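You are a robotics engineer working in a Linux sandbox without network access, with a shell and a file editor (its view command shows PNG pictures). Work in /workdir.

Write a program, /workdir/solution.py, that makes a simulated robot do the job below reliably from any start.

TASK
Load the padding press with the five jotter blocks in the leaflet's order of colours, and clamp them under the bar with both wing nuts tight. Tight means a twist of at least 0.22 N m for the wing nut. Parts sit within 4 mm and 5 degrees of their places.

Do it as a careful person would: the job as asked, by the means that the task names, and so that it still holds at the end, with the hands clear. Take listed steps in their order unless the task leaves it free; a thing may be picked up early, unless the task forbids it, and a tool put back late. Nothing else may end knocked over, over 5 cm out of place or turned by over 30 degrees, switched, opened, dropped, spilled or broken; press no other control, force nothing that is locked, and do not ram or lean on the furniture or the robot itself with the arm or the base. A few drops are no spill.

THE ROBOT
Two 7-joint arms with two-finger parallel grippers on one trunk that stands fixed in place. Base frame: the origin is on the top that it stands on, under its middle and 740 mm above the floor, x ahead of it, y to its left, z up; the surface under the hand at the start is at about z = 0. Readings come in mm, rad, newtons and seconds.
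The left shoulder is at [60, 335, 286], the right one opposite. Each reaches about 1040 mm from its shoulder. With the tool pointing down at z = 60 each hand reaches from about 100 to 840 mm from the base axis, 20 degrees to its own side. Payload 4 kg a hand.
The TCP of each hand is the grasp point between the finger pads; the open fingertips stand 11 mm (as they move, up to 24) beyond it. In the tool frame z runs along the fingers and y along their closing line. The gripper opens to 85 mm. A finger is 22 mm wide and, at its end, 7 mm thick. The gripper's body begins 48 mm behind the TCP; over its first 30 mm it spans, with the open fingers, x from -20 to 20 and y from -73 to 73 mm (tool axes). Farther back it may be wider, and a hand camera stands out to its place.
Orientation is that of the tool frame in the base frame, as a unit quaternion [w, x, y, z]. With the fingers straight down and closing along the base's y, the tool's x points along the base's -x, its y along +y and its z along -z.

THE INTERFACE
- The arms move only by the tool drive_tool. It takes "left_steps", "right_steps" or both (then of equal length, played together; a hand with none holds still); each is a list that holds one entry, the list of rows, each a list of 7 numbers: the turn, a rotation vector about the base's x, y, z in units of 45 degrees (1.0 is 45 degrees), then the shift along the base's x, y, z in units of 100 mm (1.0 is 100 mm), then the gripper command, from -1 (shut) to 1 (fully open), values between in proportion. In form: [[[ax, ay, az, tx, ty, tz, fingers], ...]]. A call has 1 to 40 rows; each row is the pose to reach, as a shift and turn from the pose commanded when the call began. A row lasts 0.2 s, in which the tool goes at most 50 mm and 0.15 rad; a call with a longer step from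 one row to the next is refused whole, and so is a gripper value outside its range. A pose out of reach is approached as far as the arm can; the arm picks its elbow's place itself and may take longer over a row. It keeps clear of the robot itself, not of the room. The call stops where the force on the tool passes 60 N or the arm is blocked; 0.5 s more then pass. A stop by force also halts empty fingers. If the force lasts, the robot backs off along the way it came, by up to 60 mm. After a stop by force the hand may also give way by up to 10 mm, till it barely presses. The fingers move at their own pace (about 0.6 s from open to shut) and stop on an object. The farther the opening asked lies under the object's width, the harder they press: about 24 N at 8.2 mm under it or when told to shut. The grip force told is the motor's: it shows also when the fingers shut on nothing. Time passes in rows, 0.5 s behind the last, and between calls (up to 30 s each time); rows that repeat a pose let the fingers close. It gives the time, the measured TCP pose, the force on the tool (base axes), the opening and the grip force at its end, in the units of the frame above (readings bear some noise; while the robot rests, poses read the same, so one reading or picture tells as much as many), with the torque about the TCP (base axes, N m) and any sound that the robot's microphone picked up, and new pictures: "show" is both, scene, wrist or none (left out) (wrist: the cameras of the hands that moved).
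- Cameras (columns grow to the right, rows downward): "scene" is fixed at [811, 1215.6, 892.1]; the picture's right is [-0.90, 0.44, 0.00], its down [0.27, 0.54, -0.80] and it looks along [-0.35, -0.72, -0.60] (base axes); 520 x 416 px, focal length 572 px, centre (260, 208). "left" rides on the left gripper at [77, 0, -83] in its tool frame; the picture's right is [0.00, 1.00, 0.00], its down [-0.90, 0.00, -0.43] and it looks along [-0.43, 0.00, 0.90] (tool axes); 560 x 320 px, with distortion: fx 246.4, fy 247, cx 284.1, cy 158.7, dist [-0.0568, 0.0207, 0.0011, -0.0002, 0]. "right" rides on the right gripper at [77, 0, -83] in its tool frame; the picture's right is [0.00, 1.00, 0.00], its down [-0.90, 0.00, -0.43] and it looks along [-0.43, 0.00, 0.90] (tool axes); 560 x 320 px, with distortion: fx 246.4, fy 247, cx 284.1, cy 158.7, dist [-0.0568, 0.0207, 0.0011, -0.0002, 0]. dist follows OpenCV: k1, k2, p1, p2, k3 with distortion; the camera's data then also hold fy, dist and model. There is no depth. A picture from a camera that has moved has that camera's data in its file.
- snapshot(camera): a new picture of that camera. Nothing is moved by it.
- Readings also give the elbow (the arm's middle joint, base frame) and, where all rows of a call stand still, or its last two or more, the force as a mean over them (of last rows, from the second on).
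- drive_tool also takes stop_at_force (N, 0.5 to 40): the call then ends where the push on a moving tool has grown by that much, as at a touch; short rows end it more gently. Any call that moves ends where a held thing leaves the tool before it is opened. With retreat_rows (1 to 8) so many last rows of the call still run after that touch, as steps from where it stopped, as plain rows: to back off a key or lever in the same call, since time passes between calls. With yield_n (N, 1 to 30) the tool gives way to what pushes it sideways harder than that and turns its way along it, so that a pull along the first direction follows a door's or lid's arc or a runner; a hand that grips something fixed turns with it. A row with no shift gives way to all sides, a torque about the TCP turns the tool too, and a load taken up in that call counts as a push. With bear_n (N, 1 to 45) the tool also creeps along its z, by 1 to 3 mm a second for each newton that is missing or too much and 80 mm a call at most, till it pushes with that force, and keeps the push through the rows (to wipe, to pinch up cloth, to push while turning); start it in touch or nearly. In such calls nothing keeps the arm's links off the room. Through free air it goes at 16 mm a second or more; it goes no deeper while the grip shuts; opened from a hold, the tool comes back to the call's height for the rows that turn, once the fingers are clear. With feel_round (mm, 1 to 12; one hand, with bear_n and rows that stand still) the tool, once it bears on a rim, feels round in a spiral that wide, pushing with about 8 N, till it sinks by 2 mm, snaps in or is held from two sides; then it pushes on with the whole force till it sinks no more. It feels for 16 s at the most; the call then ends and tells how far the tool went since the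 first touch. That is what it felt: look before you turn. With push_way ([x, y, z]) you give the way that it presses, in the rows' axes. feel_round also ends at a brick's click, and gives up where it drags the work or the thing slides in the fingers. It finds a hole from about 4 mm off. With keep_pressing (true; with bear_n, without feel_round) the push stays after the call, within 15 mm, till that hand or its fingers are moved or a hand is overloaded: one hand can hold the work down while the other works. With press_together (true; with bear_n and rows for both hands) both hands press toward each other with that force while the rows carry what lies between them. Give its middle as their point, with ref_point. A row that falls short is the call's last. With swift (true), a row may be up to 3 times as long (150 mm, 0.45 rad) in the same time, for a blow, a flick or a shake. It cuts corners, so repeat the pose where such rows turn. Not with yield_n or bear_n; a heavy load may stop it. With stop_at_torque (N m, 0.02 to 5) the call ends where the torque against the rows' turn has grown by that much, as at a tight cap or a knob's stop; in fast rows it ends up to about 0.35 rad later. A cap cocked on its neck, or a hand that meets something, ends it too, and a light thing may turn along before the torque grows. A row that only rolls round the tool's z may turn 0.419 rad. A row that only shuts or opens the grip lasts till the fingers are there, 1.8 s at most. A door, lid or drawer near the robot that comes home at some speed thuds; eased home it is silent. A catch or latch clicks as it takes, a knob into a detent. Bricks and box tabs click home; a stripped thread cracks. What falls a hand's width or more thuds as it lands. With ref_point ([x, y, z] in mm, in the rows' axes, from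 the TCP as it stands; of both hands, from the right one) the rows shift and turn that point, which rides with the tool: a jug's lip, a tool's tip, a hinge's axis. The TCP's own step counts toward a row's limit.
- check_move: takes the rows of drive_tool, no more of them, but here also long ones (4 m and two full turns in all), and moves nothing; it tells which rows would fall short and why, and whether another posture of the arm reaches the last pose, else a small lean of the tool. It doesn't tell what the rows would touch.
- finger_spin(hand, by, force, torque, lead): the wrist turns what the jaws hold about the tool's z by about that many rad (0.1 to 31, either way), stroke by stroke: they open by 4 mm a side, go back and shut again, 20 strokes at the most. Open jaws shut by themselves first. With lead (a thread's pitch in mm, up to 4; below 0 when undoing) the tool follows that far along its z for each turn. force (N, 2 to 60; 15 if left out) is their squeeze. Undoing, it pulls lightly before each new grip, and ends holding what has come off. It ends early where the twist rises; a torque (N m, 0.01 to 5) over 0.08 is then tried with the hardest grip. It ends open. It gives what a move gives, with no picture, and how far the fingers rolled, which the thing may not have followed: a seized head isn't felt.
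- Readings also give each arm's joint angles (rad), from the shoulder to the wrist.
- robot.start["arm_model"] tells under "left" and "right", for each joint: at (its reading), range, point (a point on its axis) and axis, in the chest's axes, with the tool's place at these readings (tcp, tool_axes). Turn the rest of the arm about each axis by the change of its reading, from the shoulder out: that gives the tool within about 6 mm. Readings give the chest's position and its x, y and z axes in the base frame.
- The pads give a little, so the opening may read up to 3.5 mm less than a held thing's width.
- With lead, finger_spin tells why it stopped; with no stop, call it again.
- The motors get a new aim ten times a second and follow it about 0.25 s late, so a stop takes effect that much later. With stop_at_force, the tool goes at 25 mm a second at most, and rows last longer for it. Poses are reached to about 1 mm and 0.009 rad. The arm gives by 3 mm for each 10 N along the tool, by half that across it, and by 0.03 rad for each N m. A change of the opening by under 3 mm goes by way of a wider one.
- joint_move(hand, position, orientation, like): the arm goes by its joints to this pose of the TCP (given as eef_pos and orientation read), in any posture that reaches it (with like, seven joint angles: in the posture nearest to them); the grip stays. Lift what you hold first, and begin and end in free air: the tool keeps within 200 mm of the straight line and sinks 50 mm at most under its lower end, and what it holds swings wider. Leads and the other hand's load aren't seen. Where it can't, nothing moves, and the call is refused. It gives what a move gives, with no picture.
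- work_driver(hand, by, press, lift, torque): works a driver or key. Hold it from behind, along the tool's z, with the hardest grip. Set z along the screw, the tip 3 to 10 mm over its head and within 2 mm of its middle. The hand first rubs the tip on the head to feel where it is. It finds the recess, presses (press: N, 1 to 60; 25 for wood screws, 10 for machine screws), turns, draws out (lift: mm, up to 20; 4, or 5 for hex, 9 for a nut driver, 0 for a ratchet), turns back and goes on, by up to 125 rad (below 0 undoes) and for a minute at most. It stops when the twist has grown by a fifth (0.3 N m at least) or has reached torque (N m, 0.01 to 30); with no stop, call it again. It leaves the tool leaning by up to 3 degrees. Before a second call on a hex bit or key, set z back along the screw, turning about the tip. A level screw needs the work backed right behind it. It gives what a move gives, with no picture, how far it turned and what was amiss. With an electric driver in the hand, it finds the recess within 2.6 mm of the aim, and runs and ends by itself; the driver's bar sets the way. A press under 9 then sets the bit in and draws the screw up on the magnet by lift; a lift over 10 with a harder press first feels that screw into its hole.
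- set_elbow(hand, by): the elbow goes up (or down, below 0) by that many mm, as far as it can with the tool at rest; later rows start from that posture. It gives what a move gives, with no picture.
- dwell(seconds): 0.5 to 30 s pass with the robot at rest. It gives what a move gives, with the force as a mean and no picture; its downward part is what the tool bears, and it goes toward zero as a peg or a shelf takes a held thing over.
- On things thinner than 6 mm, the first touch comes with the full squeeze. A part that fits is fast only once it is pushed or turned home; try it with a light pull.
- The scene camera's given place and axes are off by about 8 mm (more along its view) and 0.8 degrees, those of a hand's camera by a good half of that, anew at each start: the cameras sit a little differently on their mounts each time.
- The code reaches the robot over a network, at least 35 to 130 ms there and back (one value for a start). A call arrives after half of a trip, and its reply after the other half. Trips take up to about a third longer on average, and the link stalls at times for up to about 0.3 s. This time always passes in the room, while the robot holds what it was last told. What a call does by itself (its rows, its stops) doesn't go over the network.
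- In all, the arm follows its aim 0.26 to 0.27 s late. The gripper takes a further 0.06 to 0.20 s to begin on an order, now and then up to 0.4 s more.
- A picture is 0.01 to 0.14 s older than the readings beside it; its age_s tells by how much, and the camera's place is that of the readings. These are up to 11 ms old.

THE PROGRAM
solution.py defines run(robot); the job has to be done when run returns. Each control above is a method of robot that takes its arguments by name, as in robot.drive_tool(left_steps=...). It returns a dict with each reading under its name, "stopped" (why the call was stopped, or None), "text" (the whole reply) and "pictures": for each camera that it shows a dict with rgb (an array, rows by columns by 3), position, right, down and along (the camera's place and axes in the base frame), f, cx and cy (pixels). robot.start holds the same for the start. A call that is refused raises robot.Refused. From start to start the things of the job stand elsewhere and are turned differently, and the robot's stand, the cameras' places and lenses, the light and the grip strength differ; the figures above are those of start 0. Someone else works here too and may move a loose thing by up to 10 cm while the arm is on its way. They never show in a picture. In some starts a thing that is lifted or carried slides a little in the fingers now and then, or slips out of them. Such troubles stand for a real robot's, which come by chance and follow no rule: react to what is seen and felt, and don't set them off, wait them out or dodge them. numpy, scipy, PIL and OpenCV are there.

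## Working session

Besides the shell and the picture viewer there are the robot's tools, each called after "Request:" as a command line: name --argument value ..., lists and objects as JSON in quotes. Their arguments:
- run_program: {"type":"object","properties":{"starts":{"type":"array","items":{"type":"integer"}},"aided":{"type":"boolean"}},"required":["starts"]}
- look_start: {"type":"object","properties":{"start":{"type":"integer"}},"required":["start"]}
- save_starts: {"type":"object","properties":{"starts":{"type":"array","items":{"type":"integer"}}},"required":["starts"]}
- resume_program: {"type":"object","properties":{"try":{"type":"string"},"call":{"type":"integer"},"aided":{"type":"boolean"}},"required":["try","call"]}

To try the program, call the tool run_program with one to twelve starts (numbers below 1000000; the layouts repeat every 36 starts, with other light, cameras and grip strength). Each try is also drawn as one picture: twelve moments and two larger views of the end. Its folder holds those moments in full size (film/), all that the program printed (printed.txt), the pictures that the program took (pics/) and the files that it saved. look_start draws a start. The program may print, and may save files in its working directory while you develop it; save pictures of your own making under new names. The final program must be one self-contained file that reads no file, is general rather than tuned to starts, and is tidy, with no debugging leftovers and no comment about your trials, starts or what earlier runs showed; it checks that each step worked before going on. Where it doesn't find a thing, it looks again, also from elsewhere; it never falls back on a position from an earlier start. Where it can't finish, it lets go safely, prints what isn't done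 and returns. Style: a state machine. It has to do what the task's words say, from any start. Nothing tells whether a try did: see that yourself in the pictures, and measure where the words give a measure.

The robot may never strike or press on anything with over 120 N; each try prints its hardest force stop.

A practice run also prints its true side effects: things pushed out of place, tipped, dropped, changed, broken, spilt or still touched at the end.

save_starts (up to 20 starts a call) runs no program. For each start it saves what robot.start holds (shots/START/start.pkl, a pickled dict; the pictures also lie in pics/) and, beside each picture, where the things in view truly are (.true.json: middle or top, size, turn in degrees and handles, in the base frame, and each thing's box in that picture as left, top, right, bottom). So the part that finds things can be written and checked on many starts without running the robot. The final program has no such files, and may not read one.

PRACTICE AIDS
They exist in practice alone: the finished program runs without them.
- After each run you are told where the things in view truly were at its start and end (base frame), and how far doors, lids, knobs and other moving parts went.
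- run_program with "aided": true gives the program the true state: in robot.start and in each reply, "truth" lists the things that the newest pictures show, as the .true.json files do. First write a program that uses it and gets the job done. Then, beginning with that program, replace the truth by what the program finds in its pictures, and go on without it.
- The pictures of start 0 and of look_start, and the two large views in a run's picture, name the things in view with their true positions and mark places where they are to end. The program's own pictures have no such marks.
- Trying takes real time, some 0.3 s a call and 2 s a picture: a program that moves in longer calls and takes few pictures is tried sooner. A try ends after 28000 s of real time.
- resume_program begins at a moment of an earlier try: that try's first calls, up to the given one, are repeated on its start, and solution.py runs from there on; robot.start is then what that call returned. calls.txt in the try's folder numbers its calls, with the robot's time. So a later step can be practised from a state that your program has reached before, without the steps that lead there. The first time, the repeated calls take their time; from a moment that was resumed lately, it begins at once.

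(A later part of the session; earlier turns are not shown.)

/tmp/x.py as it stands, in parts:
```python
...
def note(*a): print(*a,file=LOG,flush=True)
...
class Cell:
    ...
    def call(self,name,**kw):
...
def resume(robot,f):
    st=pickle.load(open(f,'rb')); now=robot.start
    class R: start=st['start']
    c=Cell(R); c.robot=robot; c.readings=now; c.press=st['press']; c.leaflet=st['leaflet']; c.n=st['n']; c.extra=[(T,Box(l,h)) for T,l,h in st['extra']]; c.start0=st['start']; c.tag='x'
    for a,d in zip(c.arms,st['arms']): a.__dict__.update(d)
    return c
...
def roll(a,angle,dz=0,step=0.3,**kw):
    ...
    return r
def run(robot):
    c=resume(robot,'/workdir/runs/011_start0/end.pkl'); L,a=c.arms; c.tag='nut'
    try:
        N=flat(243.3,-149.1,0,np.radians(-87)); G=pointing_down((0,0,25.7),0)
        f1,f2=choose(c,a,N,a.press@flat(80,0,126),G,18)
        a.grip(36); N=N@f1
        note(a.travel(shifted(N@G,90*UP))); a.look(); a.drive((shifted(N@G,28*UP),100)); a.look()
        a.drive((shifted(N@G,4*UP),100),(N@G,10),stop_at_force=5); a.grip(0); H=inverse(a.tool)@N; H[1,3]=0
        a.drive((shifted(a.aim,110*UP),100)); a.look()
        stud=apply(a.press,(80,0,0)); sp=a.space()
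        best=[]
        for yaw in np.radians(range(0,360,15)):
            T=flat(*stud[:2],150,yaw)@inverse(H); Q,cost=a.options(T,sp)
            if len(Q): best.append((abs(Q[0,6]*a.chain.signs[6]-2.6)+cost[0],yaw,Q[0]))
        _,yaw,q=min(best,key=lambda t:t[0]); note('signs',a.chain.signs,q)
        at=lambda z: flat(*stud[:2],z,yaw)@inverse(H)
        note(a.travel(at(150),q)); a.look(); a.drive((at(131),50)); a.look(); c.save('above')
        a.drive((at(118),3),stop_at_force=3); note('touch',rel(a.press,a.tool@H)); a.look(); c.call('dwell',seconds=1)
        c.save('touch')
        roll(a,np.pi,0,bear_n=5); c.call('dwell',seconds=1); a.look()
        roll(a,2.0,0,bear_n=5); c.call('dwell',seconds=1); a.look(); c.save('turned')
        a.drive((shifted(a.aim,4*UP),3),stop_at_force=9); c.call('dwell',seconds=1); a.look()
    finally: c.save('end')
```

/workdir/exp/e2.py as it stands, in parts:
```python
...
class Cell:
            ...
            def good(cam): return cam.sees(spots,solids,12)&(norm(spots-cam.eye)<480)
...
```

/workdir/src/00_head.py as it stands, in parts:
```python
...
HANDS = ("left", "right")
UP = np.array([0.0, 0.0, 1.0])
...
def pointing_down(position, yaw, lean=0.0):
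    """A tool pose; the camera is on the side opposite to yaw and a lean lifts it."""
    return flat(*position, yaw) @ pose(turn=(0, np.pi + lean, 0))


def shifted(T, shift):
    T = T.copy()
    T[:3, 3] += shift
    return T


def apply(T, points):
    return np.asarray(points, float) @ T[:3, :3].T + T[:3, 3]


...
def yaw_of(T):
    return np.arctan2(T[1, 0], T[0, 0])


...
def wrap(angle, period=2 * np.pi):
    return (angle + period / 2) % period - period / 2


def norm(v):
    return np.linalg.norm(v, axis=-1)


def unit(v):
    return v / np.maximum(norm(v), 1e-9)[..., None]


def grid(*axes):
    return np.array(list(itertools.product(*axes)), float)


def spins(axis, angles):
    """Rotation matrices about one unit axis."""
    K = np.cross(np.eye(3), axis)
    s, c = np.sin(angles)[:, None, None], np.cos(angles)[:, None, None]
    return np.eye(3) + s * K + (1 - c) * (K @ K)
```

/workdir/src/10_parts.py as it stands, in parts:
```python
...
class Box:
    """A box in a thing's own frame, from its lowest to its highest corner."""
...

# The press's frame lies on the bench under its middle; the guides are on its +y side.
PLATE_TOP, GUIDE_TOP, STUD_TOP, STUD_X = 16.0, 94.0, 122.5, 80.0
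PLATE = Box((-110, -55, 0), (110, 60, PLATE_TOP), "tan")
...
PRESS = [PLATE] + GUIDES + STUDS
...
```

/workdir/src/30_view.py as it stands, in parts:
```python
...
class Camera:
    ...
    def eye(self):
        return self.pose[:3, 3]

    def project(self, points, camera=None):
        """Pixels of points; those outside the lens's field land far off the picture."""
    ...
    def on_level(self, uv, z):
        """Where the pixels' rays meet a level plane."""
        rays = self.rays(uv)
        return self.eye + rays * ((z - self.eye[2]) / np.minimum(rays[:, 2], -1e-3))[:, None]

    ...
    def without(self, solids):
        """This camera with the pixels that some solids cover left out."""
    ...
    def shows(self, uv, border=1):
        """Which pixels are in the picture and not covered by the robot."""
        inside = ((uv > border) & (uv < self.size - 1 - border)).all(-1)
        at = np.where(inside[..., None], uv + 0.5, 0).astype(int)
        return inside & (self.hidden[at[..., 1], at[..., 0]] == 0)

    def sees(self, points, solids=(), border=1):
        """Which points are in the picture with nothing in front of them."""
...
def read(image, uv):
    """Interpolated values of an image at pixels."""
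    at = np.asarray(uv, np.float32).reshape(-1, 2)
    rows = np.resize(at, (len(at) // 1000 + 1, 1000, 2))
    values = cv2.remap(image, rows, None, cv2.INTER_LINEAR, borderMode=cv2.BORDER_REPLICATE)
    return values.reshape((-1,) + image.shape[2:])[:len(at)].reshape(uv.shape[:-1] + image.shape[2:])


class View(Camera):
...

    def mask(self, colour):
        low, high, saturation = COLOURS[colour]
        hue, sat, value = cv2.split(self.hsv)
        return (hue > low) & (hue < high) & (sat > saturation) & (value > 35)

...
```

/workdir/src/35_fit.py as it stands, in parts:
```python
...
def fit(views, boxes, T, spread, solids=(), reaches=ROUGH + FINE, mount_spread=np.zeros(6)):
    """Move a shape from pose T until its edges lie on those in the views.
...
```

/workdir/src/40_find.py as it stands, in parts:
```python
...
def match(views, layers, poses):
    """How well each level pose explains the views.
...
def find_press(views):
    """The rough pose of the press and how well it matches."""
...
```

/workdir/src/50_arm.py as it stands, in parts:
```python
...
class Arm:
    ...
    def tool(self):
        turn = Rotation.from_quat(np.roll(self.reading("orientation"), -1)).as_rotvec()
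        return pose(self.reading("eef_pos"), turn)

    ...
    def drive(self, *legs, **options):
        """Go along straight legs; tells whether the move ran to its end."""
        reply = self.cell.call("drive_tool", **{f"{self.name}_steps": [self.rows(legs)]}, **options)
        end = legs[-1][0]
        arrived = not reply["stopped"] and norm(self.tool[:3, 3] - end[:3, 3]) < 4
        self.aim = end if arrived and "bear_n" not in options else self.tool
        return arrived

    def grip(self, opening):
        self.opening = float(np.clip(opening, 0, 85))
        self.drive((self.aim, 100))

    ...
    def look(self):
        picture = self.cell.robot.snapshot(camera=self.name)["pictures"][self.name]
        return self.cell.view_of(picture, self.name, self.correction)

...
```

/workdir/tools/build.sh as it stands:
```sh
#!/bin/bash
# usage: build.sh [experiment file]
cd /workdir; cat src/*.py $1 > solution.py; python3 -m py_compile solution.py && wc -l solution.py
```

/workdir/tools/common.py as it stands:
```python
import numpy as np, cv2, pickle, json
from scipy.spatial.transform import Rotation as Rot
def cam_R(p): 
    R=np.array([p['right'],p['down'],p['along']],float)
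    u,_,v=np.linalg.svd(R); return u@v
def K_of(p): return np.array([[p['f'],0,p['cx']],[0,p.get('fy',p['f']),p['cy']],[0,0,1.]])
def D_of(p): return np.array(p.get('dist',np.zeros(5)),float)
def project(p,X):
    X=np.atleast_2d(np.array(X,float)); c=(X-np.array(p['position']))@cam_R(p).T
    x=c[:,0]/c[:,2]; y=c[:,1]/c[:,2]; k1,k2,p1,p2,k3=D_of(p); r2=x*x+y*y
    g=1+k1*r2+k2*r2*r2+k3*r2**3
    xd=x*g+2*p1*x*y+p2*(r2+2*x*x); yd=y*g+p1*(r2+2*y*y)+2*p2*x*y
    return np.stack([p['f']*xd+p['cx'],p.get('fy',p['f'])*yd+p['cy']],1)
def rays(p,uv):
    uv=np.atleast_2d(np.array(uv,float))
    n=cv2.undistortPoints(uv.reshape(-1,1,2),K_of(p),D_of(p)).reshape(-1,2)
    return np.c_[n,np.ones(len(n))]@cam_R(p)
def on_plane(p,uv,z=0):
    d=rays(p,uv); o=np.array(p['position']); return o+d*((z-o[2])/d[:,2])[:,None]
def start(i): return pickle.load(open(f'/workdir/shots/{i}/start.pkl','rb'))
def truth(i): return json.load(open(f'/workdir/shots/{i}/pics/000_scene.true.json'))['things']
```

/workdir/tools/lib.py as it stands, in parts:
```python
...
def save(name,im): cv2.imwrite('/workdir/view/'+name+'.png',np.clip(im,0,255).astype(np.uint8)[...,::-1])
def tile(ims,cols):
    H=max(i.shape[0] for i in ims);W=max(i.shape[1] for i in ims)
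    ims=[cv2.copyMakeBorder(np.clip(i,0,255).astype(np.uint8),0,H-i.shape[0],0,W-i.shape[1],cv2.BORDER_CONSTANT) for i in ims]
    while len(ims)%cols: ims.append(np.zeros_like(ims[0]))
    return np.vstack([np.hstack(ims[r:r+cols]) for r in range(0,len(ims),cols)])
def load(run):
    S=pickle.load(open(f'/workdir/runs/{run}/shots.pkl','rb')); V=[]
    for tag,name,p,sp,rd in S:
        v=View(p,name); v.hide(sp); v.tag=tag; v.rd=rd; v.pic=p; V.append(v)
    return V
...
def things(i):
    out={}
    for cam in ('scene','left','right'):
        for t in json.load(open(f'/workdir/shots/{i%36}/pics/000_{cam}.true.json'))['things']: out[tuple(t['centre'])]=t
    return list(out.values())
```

Request:
resume_program --try "011_start0" --call 149

```text
start 0: the program ran to its end; ended at 369 s after 25 calls; force stops 0; side effects: press nut is still touched; picture: runs/012_start0/film.png
truly, at the start (base frame, mm): jotter block middle [513.0, 239.0, 8.0], turned -83.0 degrees; jotter block middle [67.0, 194.0, 8.0], turned -44.0 degrees; jotter block middle [376.0, 432.0, 8.0], turned 81.0 degrees; jotter block middle [615.0, 385.0, 8.0], turned 140.0 degrees; jotter block middle [528.0, 535.0, 8.0], turned 12.0 degrees; pressing bar middle [267.0, 22.0, 9.0], turned -178.0 degrees; wing nut middle [241.0, -149.0, 11.0], turned -87.0 degrees; leaflet middle [589.0, 5.0, 133.0], turned -145.0 degrees
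truly, at the end (base frame, mm): jotter block middle [301.0, 194.0, 26.0], turned -135.0 degrees; jotter block middle [301.0, 194.0, 42.0], turned -135.0 degrees; jotter block middle [300.0, 196.0, 58.0], turned 45.0 degrees; jotter block middle [300.0, 195.0, 74.0], turned 45.0 degrees; jotter block middle [301.0, 195.0, 90.0], turned 45.0 degrees; pressing bar middle [301.0, 195.0, 107.0], turned -135.0 degrees; wing nut middle [247.0, 139.0, 136.0], turned 32.0 degrees; leaflet middle [589.0, 5.0, 133.0], turned -145.0 degrees
```

```bash
cd /workdir; d=$(ls -d runs/012*); cut -c1-250 $d/log.txt; cat > tools/t.py <<'E'
from lib import *
V=load(sys.argv[1]); print(len(V))
save('a',tile([cv2.resize(v.pic['rgb'][170:320,209:359],None,fx=2.5,fy=2.5,interpolation=cv2.INTER_CUBIC) for v in V[1:]],4))
E
python3 tools/t.py $(basename $d)
```

```text
  #150 330.7 drive_tool right [256.9 127.9 153.8] F [ 0.2 -0.6  0.1] M [-0.03  0.01 -0.01] w 35.8 0.0  
  #151 333.6 joint_move right [ 243.2 -149.3  115.8] F [-0.2  0.1 -0.4] M [-0.05  0.   -0.01] w 35.8 0.0  
True
  #152 picture 0 nut
  #153 335.2 drive_tool right [ 243.9 -148.7   54.6] F [1.6 1.1 0.5] M [ 0.01 -0.01  0.02] w 35.8 0.1  
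  #154 picture 1 nut
  #155 337.2 drive_tool right [ 243.4 -148.5   25.8] F [-0.7  0.3  0.1] M [-0.01  0.03  0.  ] w 35.8 0.1  
  #156 338.6 drive_tool right [ 243.5 -148.6   25.7] F [-0.6 -0.2  0.8] M [-0.02  0.03  0.03] w 18.1 24.0  
  #157 340.4 drive_tool right [ 244.4 -149.7  135.7] F [ 0.5 -0.2 -0.5] M [0.03 0.01 0.02] w 18.1 23.9  
  #158 picture 2 nut
signs [ 1.  1. -1.  1. -1.  1. -1.] [ 1.19  0.58  0.    1.51  0.    1.06 -2.49]
  #159 351.3 joint_move right [245.3 138.4 175.9] F [-0.4 -0.3  0. ] M [0.   0.   0.01] w 18.1 23.9  
True
  #160 picture 3 nut
  #161 352.4 drive_tool right [246.6 138.  155.7] F [ 0.6 -0.6  0. ] M [-0.02  0.04  0.01] w 18.1 23.8  
  #162 picture 4 nut
SAVED above 162
  #163 356.1 drive_tool right [245.9 138.3 149.9] F [0.4 0.5 0.3] M [ 0.    0.02 -0.02] w 18.1 23.7 stopped in row 15 (right hand): the force on the tool changed by as much as was asked 
touch [79.9 -0.1 124.2 | 0.0 -0.3 -119.7]
  #164 picture 5 nut
  #165 357.7 dwell right [245.9 138.4 149.9] F [0.7 0.3 0.1] M [ 0.   -0.01  0.  ] w 18.1 23.7  
SAVED touch 165
  #166 360.5 drive_tool right [246.  137.9 149.8] F [-0.2 -1.1  5.1] M [0.   0.04 0.  ] w 18.1 23.5  right hand out of reach, approached as far as the arm can: row 5 (row 5: the arm would meet the robot's body; short by 0.0 mm and 0.157 rad)
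roll 3.141592653589793 dq [ 0.64  0.28  1.21  0.03 -0.84  0.31 -0.59] [80.3 0.7 149.8 | 0.3 -0.1 167.5]
  #167 362.1 dwell right [246.  138.1 149.8] F [ 0.5 -1.9  4.6] M [-0.05 -0.01 -0.03] w 18.1 23.1  
  #168 picture 6 nut
  #169 363.2 drive_tool right [246.  138.1 149.8] F [ 0.7 -0.6  3.8] M [-0.06  0.    0.01] w 18.1 23.9  right hand out of reach, approached as far as the arm can: row 1 (row 1: the arm would meet the robot's body; short by 0.0 mm and 0.279 rad)
roll 2.0 dq [0. 0. 0. 0. 0. 0. 0.] [80.2 0.6 149.8 | 0.4 0.0 167.7]
  #170 364.8 dwell right [246.  138.2 149.8] F [-0.2 -0.9  3.9] M [-0.02  0.02  0.01] w 18.1 23.8  
  #171 picture 7 nut
SAVED turned 171
  #172 366.9 drive_tool right [246.  138.4 151.3] F [-0.4  0.   0.5] M [0.01 0.02 0.01] w 18.1 23.6  
  #173 368.5 dwell right [245.9 138.4 151.3] F [-0.2  0.  -0.8] M [ 0.01  0.04 -0.02] w 18.1 24.0  
  #174 picture 8 nut
SAVED end 174
9
```

View /workdir/view/a.png

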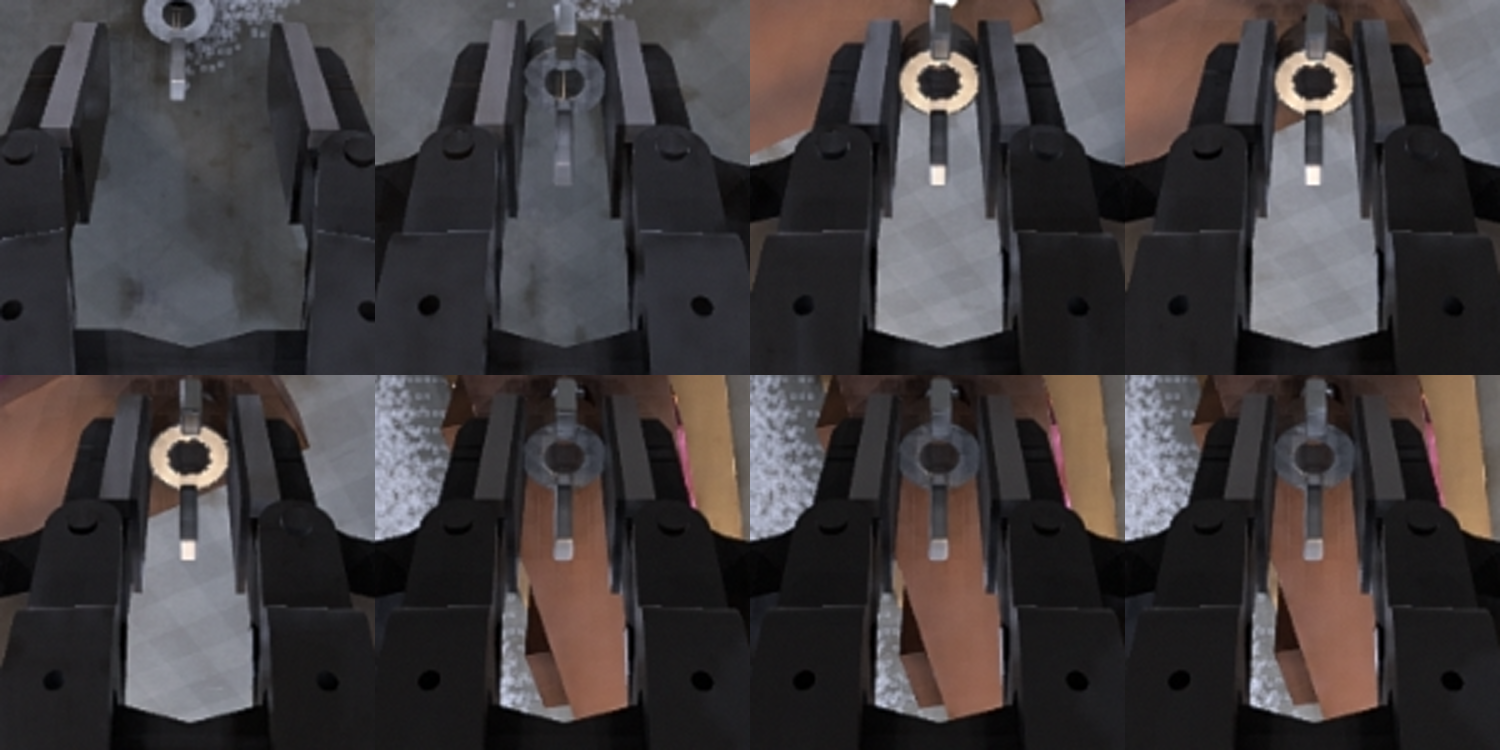

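```bash
cd /workdir; python3 - <<'E'
p='/workdir/exp/e4.py'; s=open(p).read()
s=s.replace("a.chain.signs[6]-2.6","a.chain.signs[6]+2.6").replace("a.look(); a.drive((shifted(N@G,28*UP),100)); a.look()","a.drive((shifted(N@G,28*UP),100))").replace("(at(150),q)); a.look();","(at(150),q));")
old=s[s.index("        roll(a,np.pi,0,bear"):s.index("    finally")]
s=s.replace(old,'''        for k in range(3): roll(a,1.7,0,bear_n=5); c.call('dwell',seconds=1)
        a.look(); c.save('turned')
        a.drive((shifted(a.aim,6*UP),3),stop_at_force=11); c.call('dwell',seconds=1); a.look()
''')
open(p,'w').write(s)
E
cat exp/base.py exp/e4.py > /tmp/x.py; tools/build.sh /tmp/x.py
```

```text
968 solution.py
```

Request:
resume_program --try "011_start0" --call 149

```text
start 0: the program ran to its end; ended at 371 s after 23 calls; force stops 0; side effects: press nut is still touched; picture: runs/013_start0/film.png
truly, at the start (base frame, mm): jotter block middle [513.0, 239.0, 8.0], turned -83.0 degrees; jotter block middle [67.0, 194.0, 8.0], turned -44.0 degrees; jotter block middle [376.0, 432.0, 8.0], turned 81.0 degrees; jotter block middle [615.0, 385.0, 8.0], turned 140.0 degrees; jotter block middle [528.0, 535.0, 8.0], turned 12.0 degrees; pressing bar middle [267.0, 22.0, 9.0], turned -178.0 degrees; wing nut middle [241.0, -149.0, 11.0], turned -87.0 degrees; leaflet middle [589.0, 5.0, 133.0], turned -145.0 degrees
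truly, at the end (base frame, mm): jotter block middle [301.0, 194.0, 26.0], turned -135.0 degrees; jotter block middle [301.0, 194.0, 42.0], turned -135.0 degrees; jotter block middle [300.0, 196.0, 58.0], turned 45.0 degrees; jotter block middle [300.0, 195.0, 74.0], turned 45.0 degrees; jotter block middle [301.0, 195.0, 90.0], turned 45.0 degrees; pressing bar middle [301.0, 195.0, 107.0], turned -135.0 degrees; wing nut middle [244.0, 138.0, 133.0], turned 99.0 degrees; wing nut middle [12.0, -134.0, 11.0], turned -121.0 degrees; leaflet middle [589.0, 5.0, 133.0], turned -145.0 degrees
```

```bash
cd /workdir; d=$(ls -d runs/013*); cut -c1-250 $d/log.txt | tail -n +9
```

```text
signs [ 1.  1. -1.  1. -1.  1. -1.] [ 1.19  0.58  0.    1.5  -0.    1.06  2.48]
  #157 346.3 joint_move right [244.9 138.  175.2] F [0.3 0.1 0.3] M [0.   0.01 0.  ] w 18.0 23.6  
True
  #158 347.3 drive_tool right [246.2 138.1 155.3] F [-0.2 -1.  -0.4] M [0.02 0.01 0.02] w 18.0 23.7  
  #159 picture 1 nut
SAVED above 159
  #160 351.1 drive_tool right [245.5 138.9 149.7] F [ 0.2 -0.2  0.9] M [-0.06  0.02  0.  ] w 18.0 23.8 stopped in row 15 (right hand): the force on the tool changed by as much as was asked 
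touch [79.4 -0.4 124.6 | 0.0 0.6 165.5]
  #161 picture 2 nut
  #162 352.7 dwell right [245.5 139.  149.7] F [-0.6 -0.3  0.8] M [ 0.03  0.   -0.01] w 18.0 24.1  
SAVED touch 162
  #163 355.9 drive_tool right [246.2 139.9 149.3] F [ 0.7 -0.7  5.5] M [-0.05  0.    0.01] w 18.0 23.8  
roll 1.7 dq [ 0.24  0.01  0.38  0.01 -0.25  0.02 -1.49] [78.8 -0.6 149.3 | 0.0 0.1 68.3]
  #164 357.4 dwell right [246.  140.  149.3] F [ 1.2 -1.3  5.8] M [-0.05  0.01  0.02] w 18.0 23.9  
  #165 360.5 drive_tool right [245.4 138.3 147.5] F [ 0.4 -1.6  4.1] M [0.06 0.01 0.  ] w 18.0 24.1  
roll 1.7 dq [ 0.22  0.07  0.38  0.   -0.26  0.08 -1.48] [80.5 0.0 147.5 | 0.0 -0.3 -29.2]
  #166 362.1 dwell right [245.4 138.3 147.5] F [-0.2 -0.8  4.6] M [ 0.06 -0.01  0.01] w 18.0 23.3  
  #167 365.2 drive_tool right [244.6 136.5 147.1] F [-2.9 -6.3  5.1] M [-0.08  0.03  0.05] w 18.0 23.5  
roll 1.7 dq [ 0.17  0.13  0.36  0.01 -0.26  0.15 -1.49] [82.3 0.7 147.1 | 1.0 -0.2 -126.5]
  #168 366.8 dwell right [244.6 136.5 147.1] F [-4.1 -5.4  5.4] M [-0.14  0.15  0.04] w 18.0 23.7  
  #169 picture 3 nut
SAVED turned 169
  #170 369.5 drive_tool right [244.5 136.6 147.2] F [-2.4 -3.6 -7.7] M [-0.03  0.05 -0.03] w 18.0 24.0  
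  #171 371.1 dwell right [244.5 136.6 147.2] F [-2.4 -4.1 -8.6] M [-0.04  0.04  0.01] w 18.0 23.7  
  #172 picture 4 nut
SAVED end 172
```

```bash
cd /workdir; python3 - <<'E'
s=open('/workdir/exp/e4.py').read()
s=s[:s.index('def run(')]+'''def run(robot):
    c=resume(robot,'/workdir/runs/013_start0/turned.pkl'); L,a=c.arms; c.tag='nut'
    try:
        stud=apply(a.press,(80,0,0)); z=a.tool[2,3]; yaw=yaw_of(a.tool)+np.pi
        a.grip(52); a.aim=shifted(a.tool,-1.5*UP); a.drive((pointing_down((*stud[:2],z+1),yaw),20)); a.look()
        roll(a,-np.pi-.9,0,.4)
        note('again'); roll(a,-np.pi+.9+np.pi*0,0,.4) if 0 else None
        roll(a,.9,0,.4)
        for k in range(16):
            a.drive((pointing_down((*stud[:2],z),yaw_of(a.aim)+np.pi),20)); a.grip(0)
            r=roll(a,np.pi,-.625,.15,stop_at_torque=.12); z-=.625
            if r['stopped']: break
            a.grip(52); roll(a,-np.pi,0,.4)
            if k%3==0: a.look()
        c.call('dwell',seconds=1); a.look(); c.save('snug')
        for k in range(16):
            r=roll(a,.06,0,.03); r=c.call('dwell',seconds=.6)
            if abs(r['right_moment'][2])>1.2: break
        a.look(); a.grip(52); a.look(); a.drive((shifted(a.aim,40*UP),50)); a.look()
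    finally: c.save('end')
'''
open('/workdir/exp/e5.py','w').write(s)
E
cat exp/base.py exp/e5.py > /tmp/x.py; tools/build.sh /tmp/x.py
```

```text
965 solution.py
```

Request:
resume_program --try "013_start0" --call 169

```text
start 0: the program ran to its end; ended at 614 s after 127 calls; force stops 0; side effects: none; picture: runs/014_start0/film.png
truly, at the start (base frame, mm): jotter block middle [513.0, 239.0, 8.0], turned -83.0 degrees; jotter block middle [67.0, 194.0, 8.0], turned -44.0 degrees; jotter block middle [376.0, 432.0, 8.0], turned 81.0 degrees; jotter block middle [615.0, 385.0, 8.0], turned 140.0 degrees; jotter block middle [528.0, 535.0, 8.0], turned 12.0 degrees; pressing bar middle [267.0, 22.0, 9.0], turned -178.0 degrees; wing nut middle [241.0, -149.0, 11.0], turned -87.0 degrees; leaflet middle [589.0, 5.0, 133.0], turned -145.0 degrees
truly, at the end (base frame, mm): jotter block middle [301.0, 194.0, 26.0], turned -135.0 degrees; jotter block middle [301.0, 194.0, 42.0], turned -135.0 degrees; jotter block middle [301.0, 196.0, 58.0], turned 45.0 degrees; jotter block middle [301.0, 195.0, 74.0], turned 45.0 degrees; jotter block middle [302.0, 195.0, 90.0], turned 45.0 degrees; pressing bar middle [300.0, 193.0, 116.0], turned -135.0 degrees; wing nut middle [244.0, 138.0, 124.0], turned 143.0 degrees; wing nut middle [12.0, -134.0, 11.0], turned -121.0 degrees; leaflet middle [589.0, 5.0, 133.0], turned -145.0 degrees
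```

```bash
cd /workdir; d=$(ls -d runs/014*); cut -c1-200 $d/log.txt | sed 's/drive_tool right//; s/dwell right/dw/' | awk '/SAVED snug/{s=1} !s&&(NR<18||/ 2[34]\.[0-9] /||/stop/){print} s&&/dw/{print}'
```

```text
  #170 368.4  [244.3 136.8 146.9] F [-0.3 -0.1  0.6] M [ 0.02  0.   -0.01] w 51.7 0.0  
  #171 369.2  [246.2 141.7 148.2] F [-0.3 -0.2  0.5] M [ 0.   -0.01  0.  ] w 51.7 0.0  
  #172 picture 0 nut
  #173 373.2  [246.4 140.4 148.6] F [-0.2  0.  -0.5] M [0.06 0.03 0.02] w 51.7 0.0  
roll -4.0415926535897935 dq [-1.2   0.18 -2.32 -0.06  1.7   0.15  2.7 ] [78.3 -0.8 148.6 | 0.1 -0.5 104.9]
again
  #174 374.4  [245.7 141.1 148.5] F [0.5 0.5 0. ] M [-0.02  0.02  0.  ] w 51.7 0.0  
roll 0.9 dq [ 0.27 -0.29  0.68  0.01 -0.54 -0.29 -0.51] [78.3 -1.8 148.5 | -0.2 -0.4 53.0]
  #175 375.2  [245.9 141.1 147.3] F [-0.6 -0.2  0.8] M [-0.01  0.03  0.  ] w 51.7 0.1  
  #176 376.6  [243.7 141.  147.6] F [-3.3 -0.9  1.2] M [0.   0.03 0.02] w 18.2 23.5  
  #177 382.2  [244.1 135.5 146.7] F [ -4.8 -11.4   5.8] M [-0.23  0.05  0.05] w 18.2 23.9  
roll 3.141592653589793 dq [ 0.51 -0.09  0.84  0.05 -0.58 -0.07 -2.66] [83.4 1.1 146.7 | 0.3 0.5 -126.3]
  #178 383.9  [244.1 135.5 146.7] F [0.9 0.8 0.6] M [0.01 0.03 0.  ] w 52.0 0.0  
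  #179 386.9  [247.1 141.2 146.6] F [ 0.5 -0.2 -0.5] M [-0.05 -0.02  0.01] w 52.0 0.2  
roll -3.141592653589793 dq [-0.78  0.37 -1.51 -0.06  1.11  0.34  2.28] [77.2 -0.9 146.6 | -0.3 -0.1 53.5]
  #180 picture 1 nut
  #181 387.9  [246.8 141.  146.1] F [ 1.  -0.3  1.1] M [0.02 0.   0.01] w 52.0 0.0  
  #182 389.3  [243.7 140.8 146.5] F [-3.3 -1.7  0.5] M [-0.04  0.03  0.02] w 18.1 23.9  
  #183 394.9  [243.9 137.2 145.5] F [-3.8 -6.6  1.1] M [-0.15  0.13  0.  ] w 17.0 23.6  
  #187 402.1  [243.9 139.9 146. ] F [-5.3 -1.7  0.6] M [-0.04  0.   -0.03] w 16.8 23.5  
  #188 407.7  [244.4 135.9 145.2] F [-4.4 -9.1  3.3] M [-0.19  0.17  0.01] w 16.8 23.9  
  #192 414.9  [244.  140.4 145.2] F [-2.8 -1.   0.8] M [-0.04  0.02  0.01] w 16.9 23.8  
  #193 419.7  [244.2 135.5 144.6] F [ -4.7 -11.    4. ] M [-0.16  0.15  0.05] w 16.9 23.8  
  #198 426.9  [243.6 140.7 144.5] F [-4.4 -1.7  0.3] M [-0.03  0.07 -0.02] w 16.6 24.0  
  #199 431.7  [244.3 135.3 143.4] F [ -4.3 -11.8   3.9] M [-0.22  0.13  0.07] w 16.6 23.4  
  #203 438.7  [243.9 140.1 144.4] F [-3.  -0.8  0.7] M [-0.01  0.07 -0.01] w 16.9 23.4  
  #204 443.5  [244.2 136.  143.6] F [ -6.2 -11.    4.5] M [-0.2   0.11  0.05] w 16.9 23.9  
  #208 450.5  [243.9 140.3 143.1] F [-5.  -2.8  1. ] M [0.02 0.09 0.  ] w 16.9 23.9  
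  #209 455.3  [244.3 135.7 142.4] F [-3.4 -8.4  3. ] M [-0.15  0.2   0.04] w 16.9 24.0  
  #214 462.6  [243.7 141.6 143.7] F [-5.5 -0.9  1.2] M [-0.04 -0.03  0.  ] w 16.2 23.7  
  #215 469.3  [244.4 135.  142.6] F [ -4.5 -13.3   5.8] M [-0.22  0.19  0.  ] w 16.8 24.0  
  #219 476.4  [243.9 140.6 142.4] F [-3.7 -2.2  1.4] M [-0.01 -0.03  0.01] w 16.7 23.7  
  #220 481.2  [244.4 135.1 141.8] F [ -5.  -10.3   1.8] M [-0.23  0.16  0.08] w 16.7 24.1  
  #224 488.3  [243.9 140.1 142.2] F [-4.1  0.7 -0.4] M [0.02 0.09 0.01] w 17.0 24.1  
  #225 493.4  [244.3 135.9 141.5] F [ -4.6 -11.3   3.6] M [-0.22  0.15  0.03] w 17.0 23.8  
  #230 500.6  [244.  140.6 141.2] F [-5.1 -1.2  0.4] M [ 0.01 -0.01 -0.01] w 16.6 23.4  
  #231 505.8  [244.5 135.7 140.3] F [ -3.9 -11.4   4.3] M [-0.17  0.14  0.08] w 16.6 24.1  
  #235 512.9  [243.9 140.4 140.5] F [-3.9 -2.1  1.3] M [0.02 0.06 0.01] w 16.9 23.6  
  #236 518.0  [244.2 135.6 139.7] F [ -4.7 -10.9   3.8] M [-0.15  0.16  0.05] w 16.9 24.1  
  #240 525.1  [243.9 140.5 140.1] F [-4.8 -1.5  1. ] M [-0.01 -0.05 -0.01] w 16.9 23.5  
  #241 530.0  [244.4 135.7 139.5] F [-4.1 -9.9  2.3] M [-0.2   0.09  0.06] w 16.9 23.7  
  #246 537.4  [243.8 140.9 139.7] F [-4.4 -0.7  2.4] M [-0.05  0.03 -0.01] w 16.8 23.9  
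  #247 544.6  [244.3 135.3 139.1] F [-3.7 -9.3  3.4] M [-0.21  0.09  0.06] w 16.8 24.2  
  #251 551.6  [244.  140.3 140.2] F [-5.6 -3.6  2.2] M [0.   0.07 0.03] w 16.7 24.4  
  #252 558.8  [244.3 135.7 139.1] F [ -5.9 -11.2   6.5] M [-0.23  0.17  0.05] w 16.7 23.8  
  #256 565.9  [244.  140.2 139.9] F [-4.6 -2.3  2. ] M [-0.04  0.07 -0.05] w 16.6 23.5  
  #257 570.4  [246.4 137.7 139.1] F [ 0.4  0.4 -0.7] M [-0.06 -0.03  0.02] w 16.6 24.4 stopped in row 14 (right hand): the torque grew by the amount asked 
  #258 572.1 dw [246.4 137.7 139.1] F [0.6 0.8 0. ] M [ 0.02 -0.03  0.04] w 16.6 24.0  
  #261 574.6 dw [246.4 137.5 139.1] F [0.2 0.1 0.4] M [-0.03  0.02  0.07] w 16.6 24.1  
  #263 577.0 dw [246.3 137.4 139.1] F [-0.1 -0.5 -0.1] M [0.03 0.   0.07] w 16.6 23.7  
  #265 579.4 dw [246.3 137.3 139.1] F [-1.4 -2.2  0.6] M [-0.03  0.09  0.09] w 16.6 23.6  
  #267 581.7 dw [246.2 137.2 139.1] F [-1.4 -3.   1. ] M [-0.05  0.03  0.11] w 16.6 23.9  
  #269 584.1 dw [246.1 136.9 139.3] F [-0.6 -2.9  1.1] M [-0.03  0.    0.03] w 16.6 23.7  
  #271 586.5 dw [246.1 136.8 139.2] F [-0.4 -3.2  0.7] M [-0.02  0.01  0.04] w 16.6 23.6  
  #273 588.8 dw [246.1 136.7 139.2] F [-2.  -3.   0.4] M [ 0.   -0.07  0.03] w 16.6 23.3  
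  #275 591.2 dw [246.  136.5 139.2] F [-1.2 -2.9  0.7] M [-0.02 -0.01  0.05] w 16.6 23.9  
  #277 593.6 dw [245.8 136.4 139.2] F [-1.5 -2.4  0.4] M [-0.02  0.04  0.02] w 16.6 23.4  
  #279 595.9 dw [245.6 136.5 138.9] F [-2.  -5.6  1.1] M [-0.13  0.08  0.05] w 16.6 24.2  
  #281 598.5 dw [245.6 136.3 138.9] F [-1.2 -3.2  0.5] M [-0.06 -0.01  0.05] w 16.6 23.6  
  #283 600.9 dw [245.5 136.4 138.9] F [-3.1 -5.2  0.7] M [-0.05  0.01  0.04] w 16.6 23.8  
  #285 603.3 dw [245.3 136.2 138.8] F [-2.5 -5.   1. ] M [-0.1   0.11  0.07] w 16.6 23.9  
  #287 605.6 dw [245.3 136.2 138.8] F [-2.4 -4.3  1.9] M [-0.1   0.06  0.07] w 16.6 23.3  
  #289 608.0 dw [245.2 136.  138.8] F [-3.9 -5.4  1.6] M [-0.05  0.06  0.11] w 16.6 24.3  
  #291 610.4 dw [245.1 136.  138.8] F [-4.5 -7.1  2.8] M [-0.14  0.1   0.06] w 16.6 23.7  
```

```bash
cd /workdir; python3 - <<'E'
p='/workdir/src/10_parts.py'; s=open(p).read()
s=s.replace('''
# The press's frame''','''NUT = Box((-20.5, -9, 0), (20.5, 9, 22))
HUB_TOP, HUB_RADIUS, BORE_RADIUS, PITCH = 10.3, 8.3, 4.1, 1.25
WING = np.array([(7.0, 10.3), (12.5, 21.5), (18.7, 21.5), (20.5, 16.0), (10.0, 2.5)])

# The press's frame''',1)
open(p,'w').write(s)
E
cat > src/44_nut.py <<'E'


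def circle(radius, z, count):
    """Points of a level circle with its direction at each."""
    angles = (np.arange(count) + 0.5) / count * 2 * np.pi
    out = np.c_[np.cos(angles), np.sin(angles), np.zeros(count)]
    return np.stack([radius * out + z * UP, np.cross(UP, out)], 1)


def wing_outline():
    """Points of the edges of a nut's wings with the edge's direction at each."""
    found = []
    for sx, sy in grid((-1, 1), (-1, 1)):
        corners = np.c_[sx * WING[:, 0], np.full(len(WING), sy * 1.75), WING[:, 1]]
        for a, b, shares in zip(corners, corners[1:], ((0.4, 0.75), (0.15, 0.4, 0.6, 0.85), (0.5,), (0.3, 0.6))):
            found += [(a + share * (b - a), unit(b - a)) for share in shares]
        found += [(corner * (1, 0.4, 1), (0, 1, 0)) for corner in corners[1:3]]
    return np.array(found, float)


HUB_OUTLINE = np.vstack([circle(HUB_RADIUS, HUB_TOP, 24), circle(BORE_RADIUS, HUB_TOP, 16)])
WING_OUTLINE = wing_outline()


def outline_match(view, outline, poses):
    """How well the picture's edges run along an outline, for each pose: 1 at best, 0 by chance."""
    turned = outline[None] @ poses[:, None, :3, :3].transpose(0, 1, 3, 2)
    points = turned[:, :, 0] + poses[:, None, :3, 3]
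    uv = view.project(points)
    x, y = np.moveaxis(unit(view.project(points + turned[:, :, 1]) - uv), -1, 0)
    grain = read(view.grain, uv)
    return ((grain[..., 0] * (y * y - x * x) - grain[..., 1] * 2 * x * y) * view.shows(uv)).mean(1)


def nudged(T, steps):
    """Poses near T; a step is a shift along x, y, z and a turn about z, in T's axes."""
    poses = np.tile(np.eye(4), (len(steps), 1, 1))
    poses[:, :3, 3], poses[:, :3, :3] = steps[:, :3], spins(UP, steps[:, 3])
    return T @ poses


def fit_nut(views, T, shift=(2, 2, 0), turn=np.pi / 2):
    """The pose of a nut within some shift and turn of T, and how well its hub and wings match."""
    def best(outline, T, limits, count):
        poses = nudged(T, grid(*[np.linspace(-limit, limit, count if limit else 1) for limit in limits]))
        scores = np.mean([outline_match(view, outline, poses) for view in views], 0)
        return poses[scores.argmax()], scores.max()

    shift = np.array(shift, float)
    T, _ = best(HUB_OUTLINE, T, (*shift, 0), int(shift.max() * 2.5) + 1)
    T, wings = best(WING_OUTLINE, T, (0, 0, 0, turn), 73)
    T, _ = best(np.vstack([HUB_OUTLINE, WING_OUTLINE]), T, (*0.6 * (shift > 0), min(turn, 0.04)), 7)
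    return T, *[np.mean([outline_match(view, outline, T[None])[0] for view in views]) for outline in (HUB_OUTLINE, WING_OUTLINE)]


def find_nuts(view, solids, reach=520.0):
    """Poses of what may be upright nuts on the bench, each with how well it matches; the best first."""
    view = view.without(solids)
    uv = grid(range(4, view.size[0] - 4), range(4, view.size[1] - 4))
    light = view.light[4:-4, 4:-4].T
    pit = (light == ndimage.minimum_filter(light, 3)) & (light < ndimage.uniform_filter(light, 9) - 0.02)
    uv = uv[pit.ravel()]
    uv = uv[view.shows(uv) & (read(view.hsv, uv)[:, 1] < 0.45)]
    spots = view.on_level(uv, HUB_TOP) if len(uv) else np.zeros((0, 3))
    spots = spots[norm(spots - view.eye) < reach]
    if not len(spots):
        return []
    near = (spots[:, None] + grid((-1.2, 0, 1.2), (-1.2, 0, 1.2), [0])).reshape(-1, 3)
    poses = nudged(np.eye(4), np.c_[near[:, :2], np.zeros((len(near), 2))])
    scores = outline_match(view, HUB_OUTLINE[::2], poses)
    found = []
    for k in np.argsort(-scores)[:40]:
        if scores[k] > 0.15 and all(norm(poses[k, :3, 3] - T[:3, 3]) > 12 for T, *_ in found):
            found.append(fit_nut([view], poses[k]))
    return sorted(found, key=lambda nut: -nut[1] - nut[2])
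E
python3 - <<'E'
p='/workdir/src/30_view.py'; s=open(p).read()
s=s.replace('''    def mask(self, colour):''','''    @functools.cached_property
    def light(self):
        return cv2.GaussianBlur(np.log(self.tones[..., 0] + 20), (0, 0), 0.8)

    @functools.cached_property
    def grain(self):
        """The direction across edges, as cosine and sine of its double angle, faded where they are faint."""
        gy, gx = np.gradient(self.light)
        return np.dstack([gx * gx - gy * gy, 2 * gx * gy]) / (gx * gx + gy * gy + 0.03 ** 2)[..., None]

    def mask(self, colour):''')
open(p,'w').write(s)
E
cat >> tools/lib.py <<'E'
def all_things(run):
    return things(int(run.split('start')[1]))
def calibrated(run):
    V=load(run); P=[v for v in V if v.tag=='press']; T,sc=find_press(P[:4])
    for h in HANDS:
        T,C,_,_=fit([v for v in P if v.name==h],PRESS,T,(20,20,0,0,0,.15),mount_spread=(4,4,7,.01,.01,.01))
        for v in V:
            if v.name==h: v.pose=v.told@C
    return V,T
E
cat > tools/t.py <<'E'
from lib import *
ims=[]
for i in (0,3,4,11,25,35):
    V,T=calibrated(f'008_start{i}'); TH=[t for t in things(i) if 'nut' in t['name']]+([dict(centre=[12,-134,11],yaw=-121)] if i==0 else []); t0=time.time()
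    solids=[(T,b) for b in PRESS]; good=[];bad=[]
    for k,v in enumerate(V):
        if v.name=='scene': continue
        F=find_nuts(v,solids); vv=v.without(solids)
        for t in TH:
            c=np.array(t['centre'])
            if vv.sees(c[None],(),12)[0] and norm(c-v.eye)<520:
                m=[f for f in F if norm(f[0][:2,3]-c[:2])<8]
                good.append('%d:'%norm(c-v.eye)+('%.2f/%.2f(%.0f°)'%(m[0][1],m[0][2],np.degrees(wrap(yaw_of(m[0][0])-np.radians(t['yaw']),np.pi))) if m else 'MISS'))
        for f in F:
            if all(norm(f[0][:2,3]-np.array(t['centre'][:2]))>8 for t in TH): bad.append((f[1]+f[2],f,v))
    bad.sort(key=lambda b:-b[0]); print(i,*good); print('    bad',len(bad),*['%.2f/%.2f'%b[1][1:] for b in bad[:10]],'%.1fs'%(time.time()-t0))
    for _,f,v in bad[:10]: ims.append(cv2.resize(cv2.getRectSubPix(v.rgb,(50,50),tuple(v.project(f[0][:3,3]+10*UP))),None,fx=2.2,fy=2.2))
save('a',tile(ims,10))
E
python3 tools/t.py
```

```text
0 387:0.83/0.46(-1°) 466:0.73/0.15(16°) 376:0.92/0.40(-1°) 470:MISS
    bad 199 0.51/0.20 0.44/0.26 0.55/0.14 0.31/0.38 0.53/0.14 0.53/0.13 0.44/0.22 0.40/0.24 0.41/0.22 0.52/0.09 7.4s
3 447:MISS 401:0.57/0.11(-31°) 370:0.92/0.34(0°) 368:0.86/0.32(0°) 417:0.78/0.19(-1°) 387:0.86/0.20(0°) 445:MISS 410:MISS
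    bad 177 0.76/0.14 0.73/0.12 0.53/0.18 0.63/0.08 0.48/0.23 0.49/0.21 0.54/0.14 0.49/0.19 0.49/0.18 0.39/0.27 6.6s
4 358:0.77/0.42(1°) 357:0.86/0.17(1°) 334:0.90/0.54(-0°) 363:0.88/0.32(2°) 338:0.87/0.33(1°) 411:0.92/0.32(-1°) 419:0.78/0.29(2°) 386:0.65/0.27(-0°) 383:0.70/0.18(-2°) 356:0.82/0.27(-4°) 340:0.91/0.44(-1°) 373:0.90/0.19(3°) 345:0.86/0.33(-2°) 491:0.76/0.19(-73°) 460:0.80/0.23(3°) 407:0.79/0.30(-1°)
    bad 169 0.49/0.24 0.59/0.13 0.46/0.23 0.46/0.22 0.54/0.10 0.40/0.23 0.31/0.32 0.44/0.19 0.21/0.41 0.52/0.11 6.6s
11 453:0.59/0.23(-3°) 482:0.41/0.10(82°) 419:0.40/0.32(2°) 393:0.61/0.21(66°) 455:0.37/0.23(-1°) 361:0.86/0.21(-0°) 383:0.87/0.34(-1°) 453:0.49/0.23(-5°) 480:0.40/0.08(77°) 401:0.60/0.27(1°) 398:0.61/0.15(-22°) 458:0.30/0.15(-1°) 476:0.56/0.26(-3°) 499:0.46/0.11(73°) 391:0.78/0.24(1°)
    bad 150 0.55/0.12 0.54/0.13 0.43/0.23 0.35/0.30 0.58/0.07 0.53/0.10 0.48/0.14 0.44/0.17 0.49/0.12 0.45/0.14 5.8s
25 393:0.63/0.31(-12°) 325:0.73/0.39(1°) 362:0.74/0.24(1°) 444:0.76/0.21(-1°) 460:0.61/0.20(-3°) 393:0.74/0.37(2°) 389:0.51/0.28(-21°) 329:0.72/0.44(-0°) 366:MISS 511:0.58/0.13(-0°)
    bad 208 0.69/0.07 0.29/0.42 0.59/0.08 0.60/0.07 0.37/0.26 0.40/0.21 0.32/0.28 0.48/0.12 0.33/0.27 0.37/0.23 6.9s
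35 374:0.87/0.29(-1°) 398:0.85/0.33(0°) 418:MISS 371:0.62/0.18(2°) 496:0.56/0.28(-3°) 402:0.62/0.25(-26°) 420:0.73/0.16(22°) 394:0.87/0.36(0°) 461:MISS 504:0.62/0.25(-2°) 409:0.61/0.25(-19°) 475:0.64/0.15(-26°) 420:0.62/0.22(0°)
    bad 183 0.56/0.20 0.40/0.30 0.49/0.19 0.39/0.29 0.45/0.23 0.63/0.04 0.29/0.38 0.51/0.15 0.51/0.15 0.50/0.15 6.8s
```

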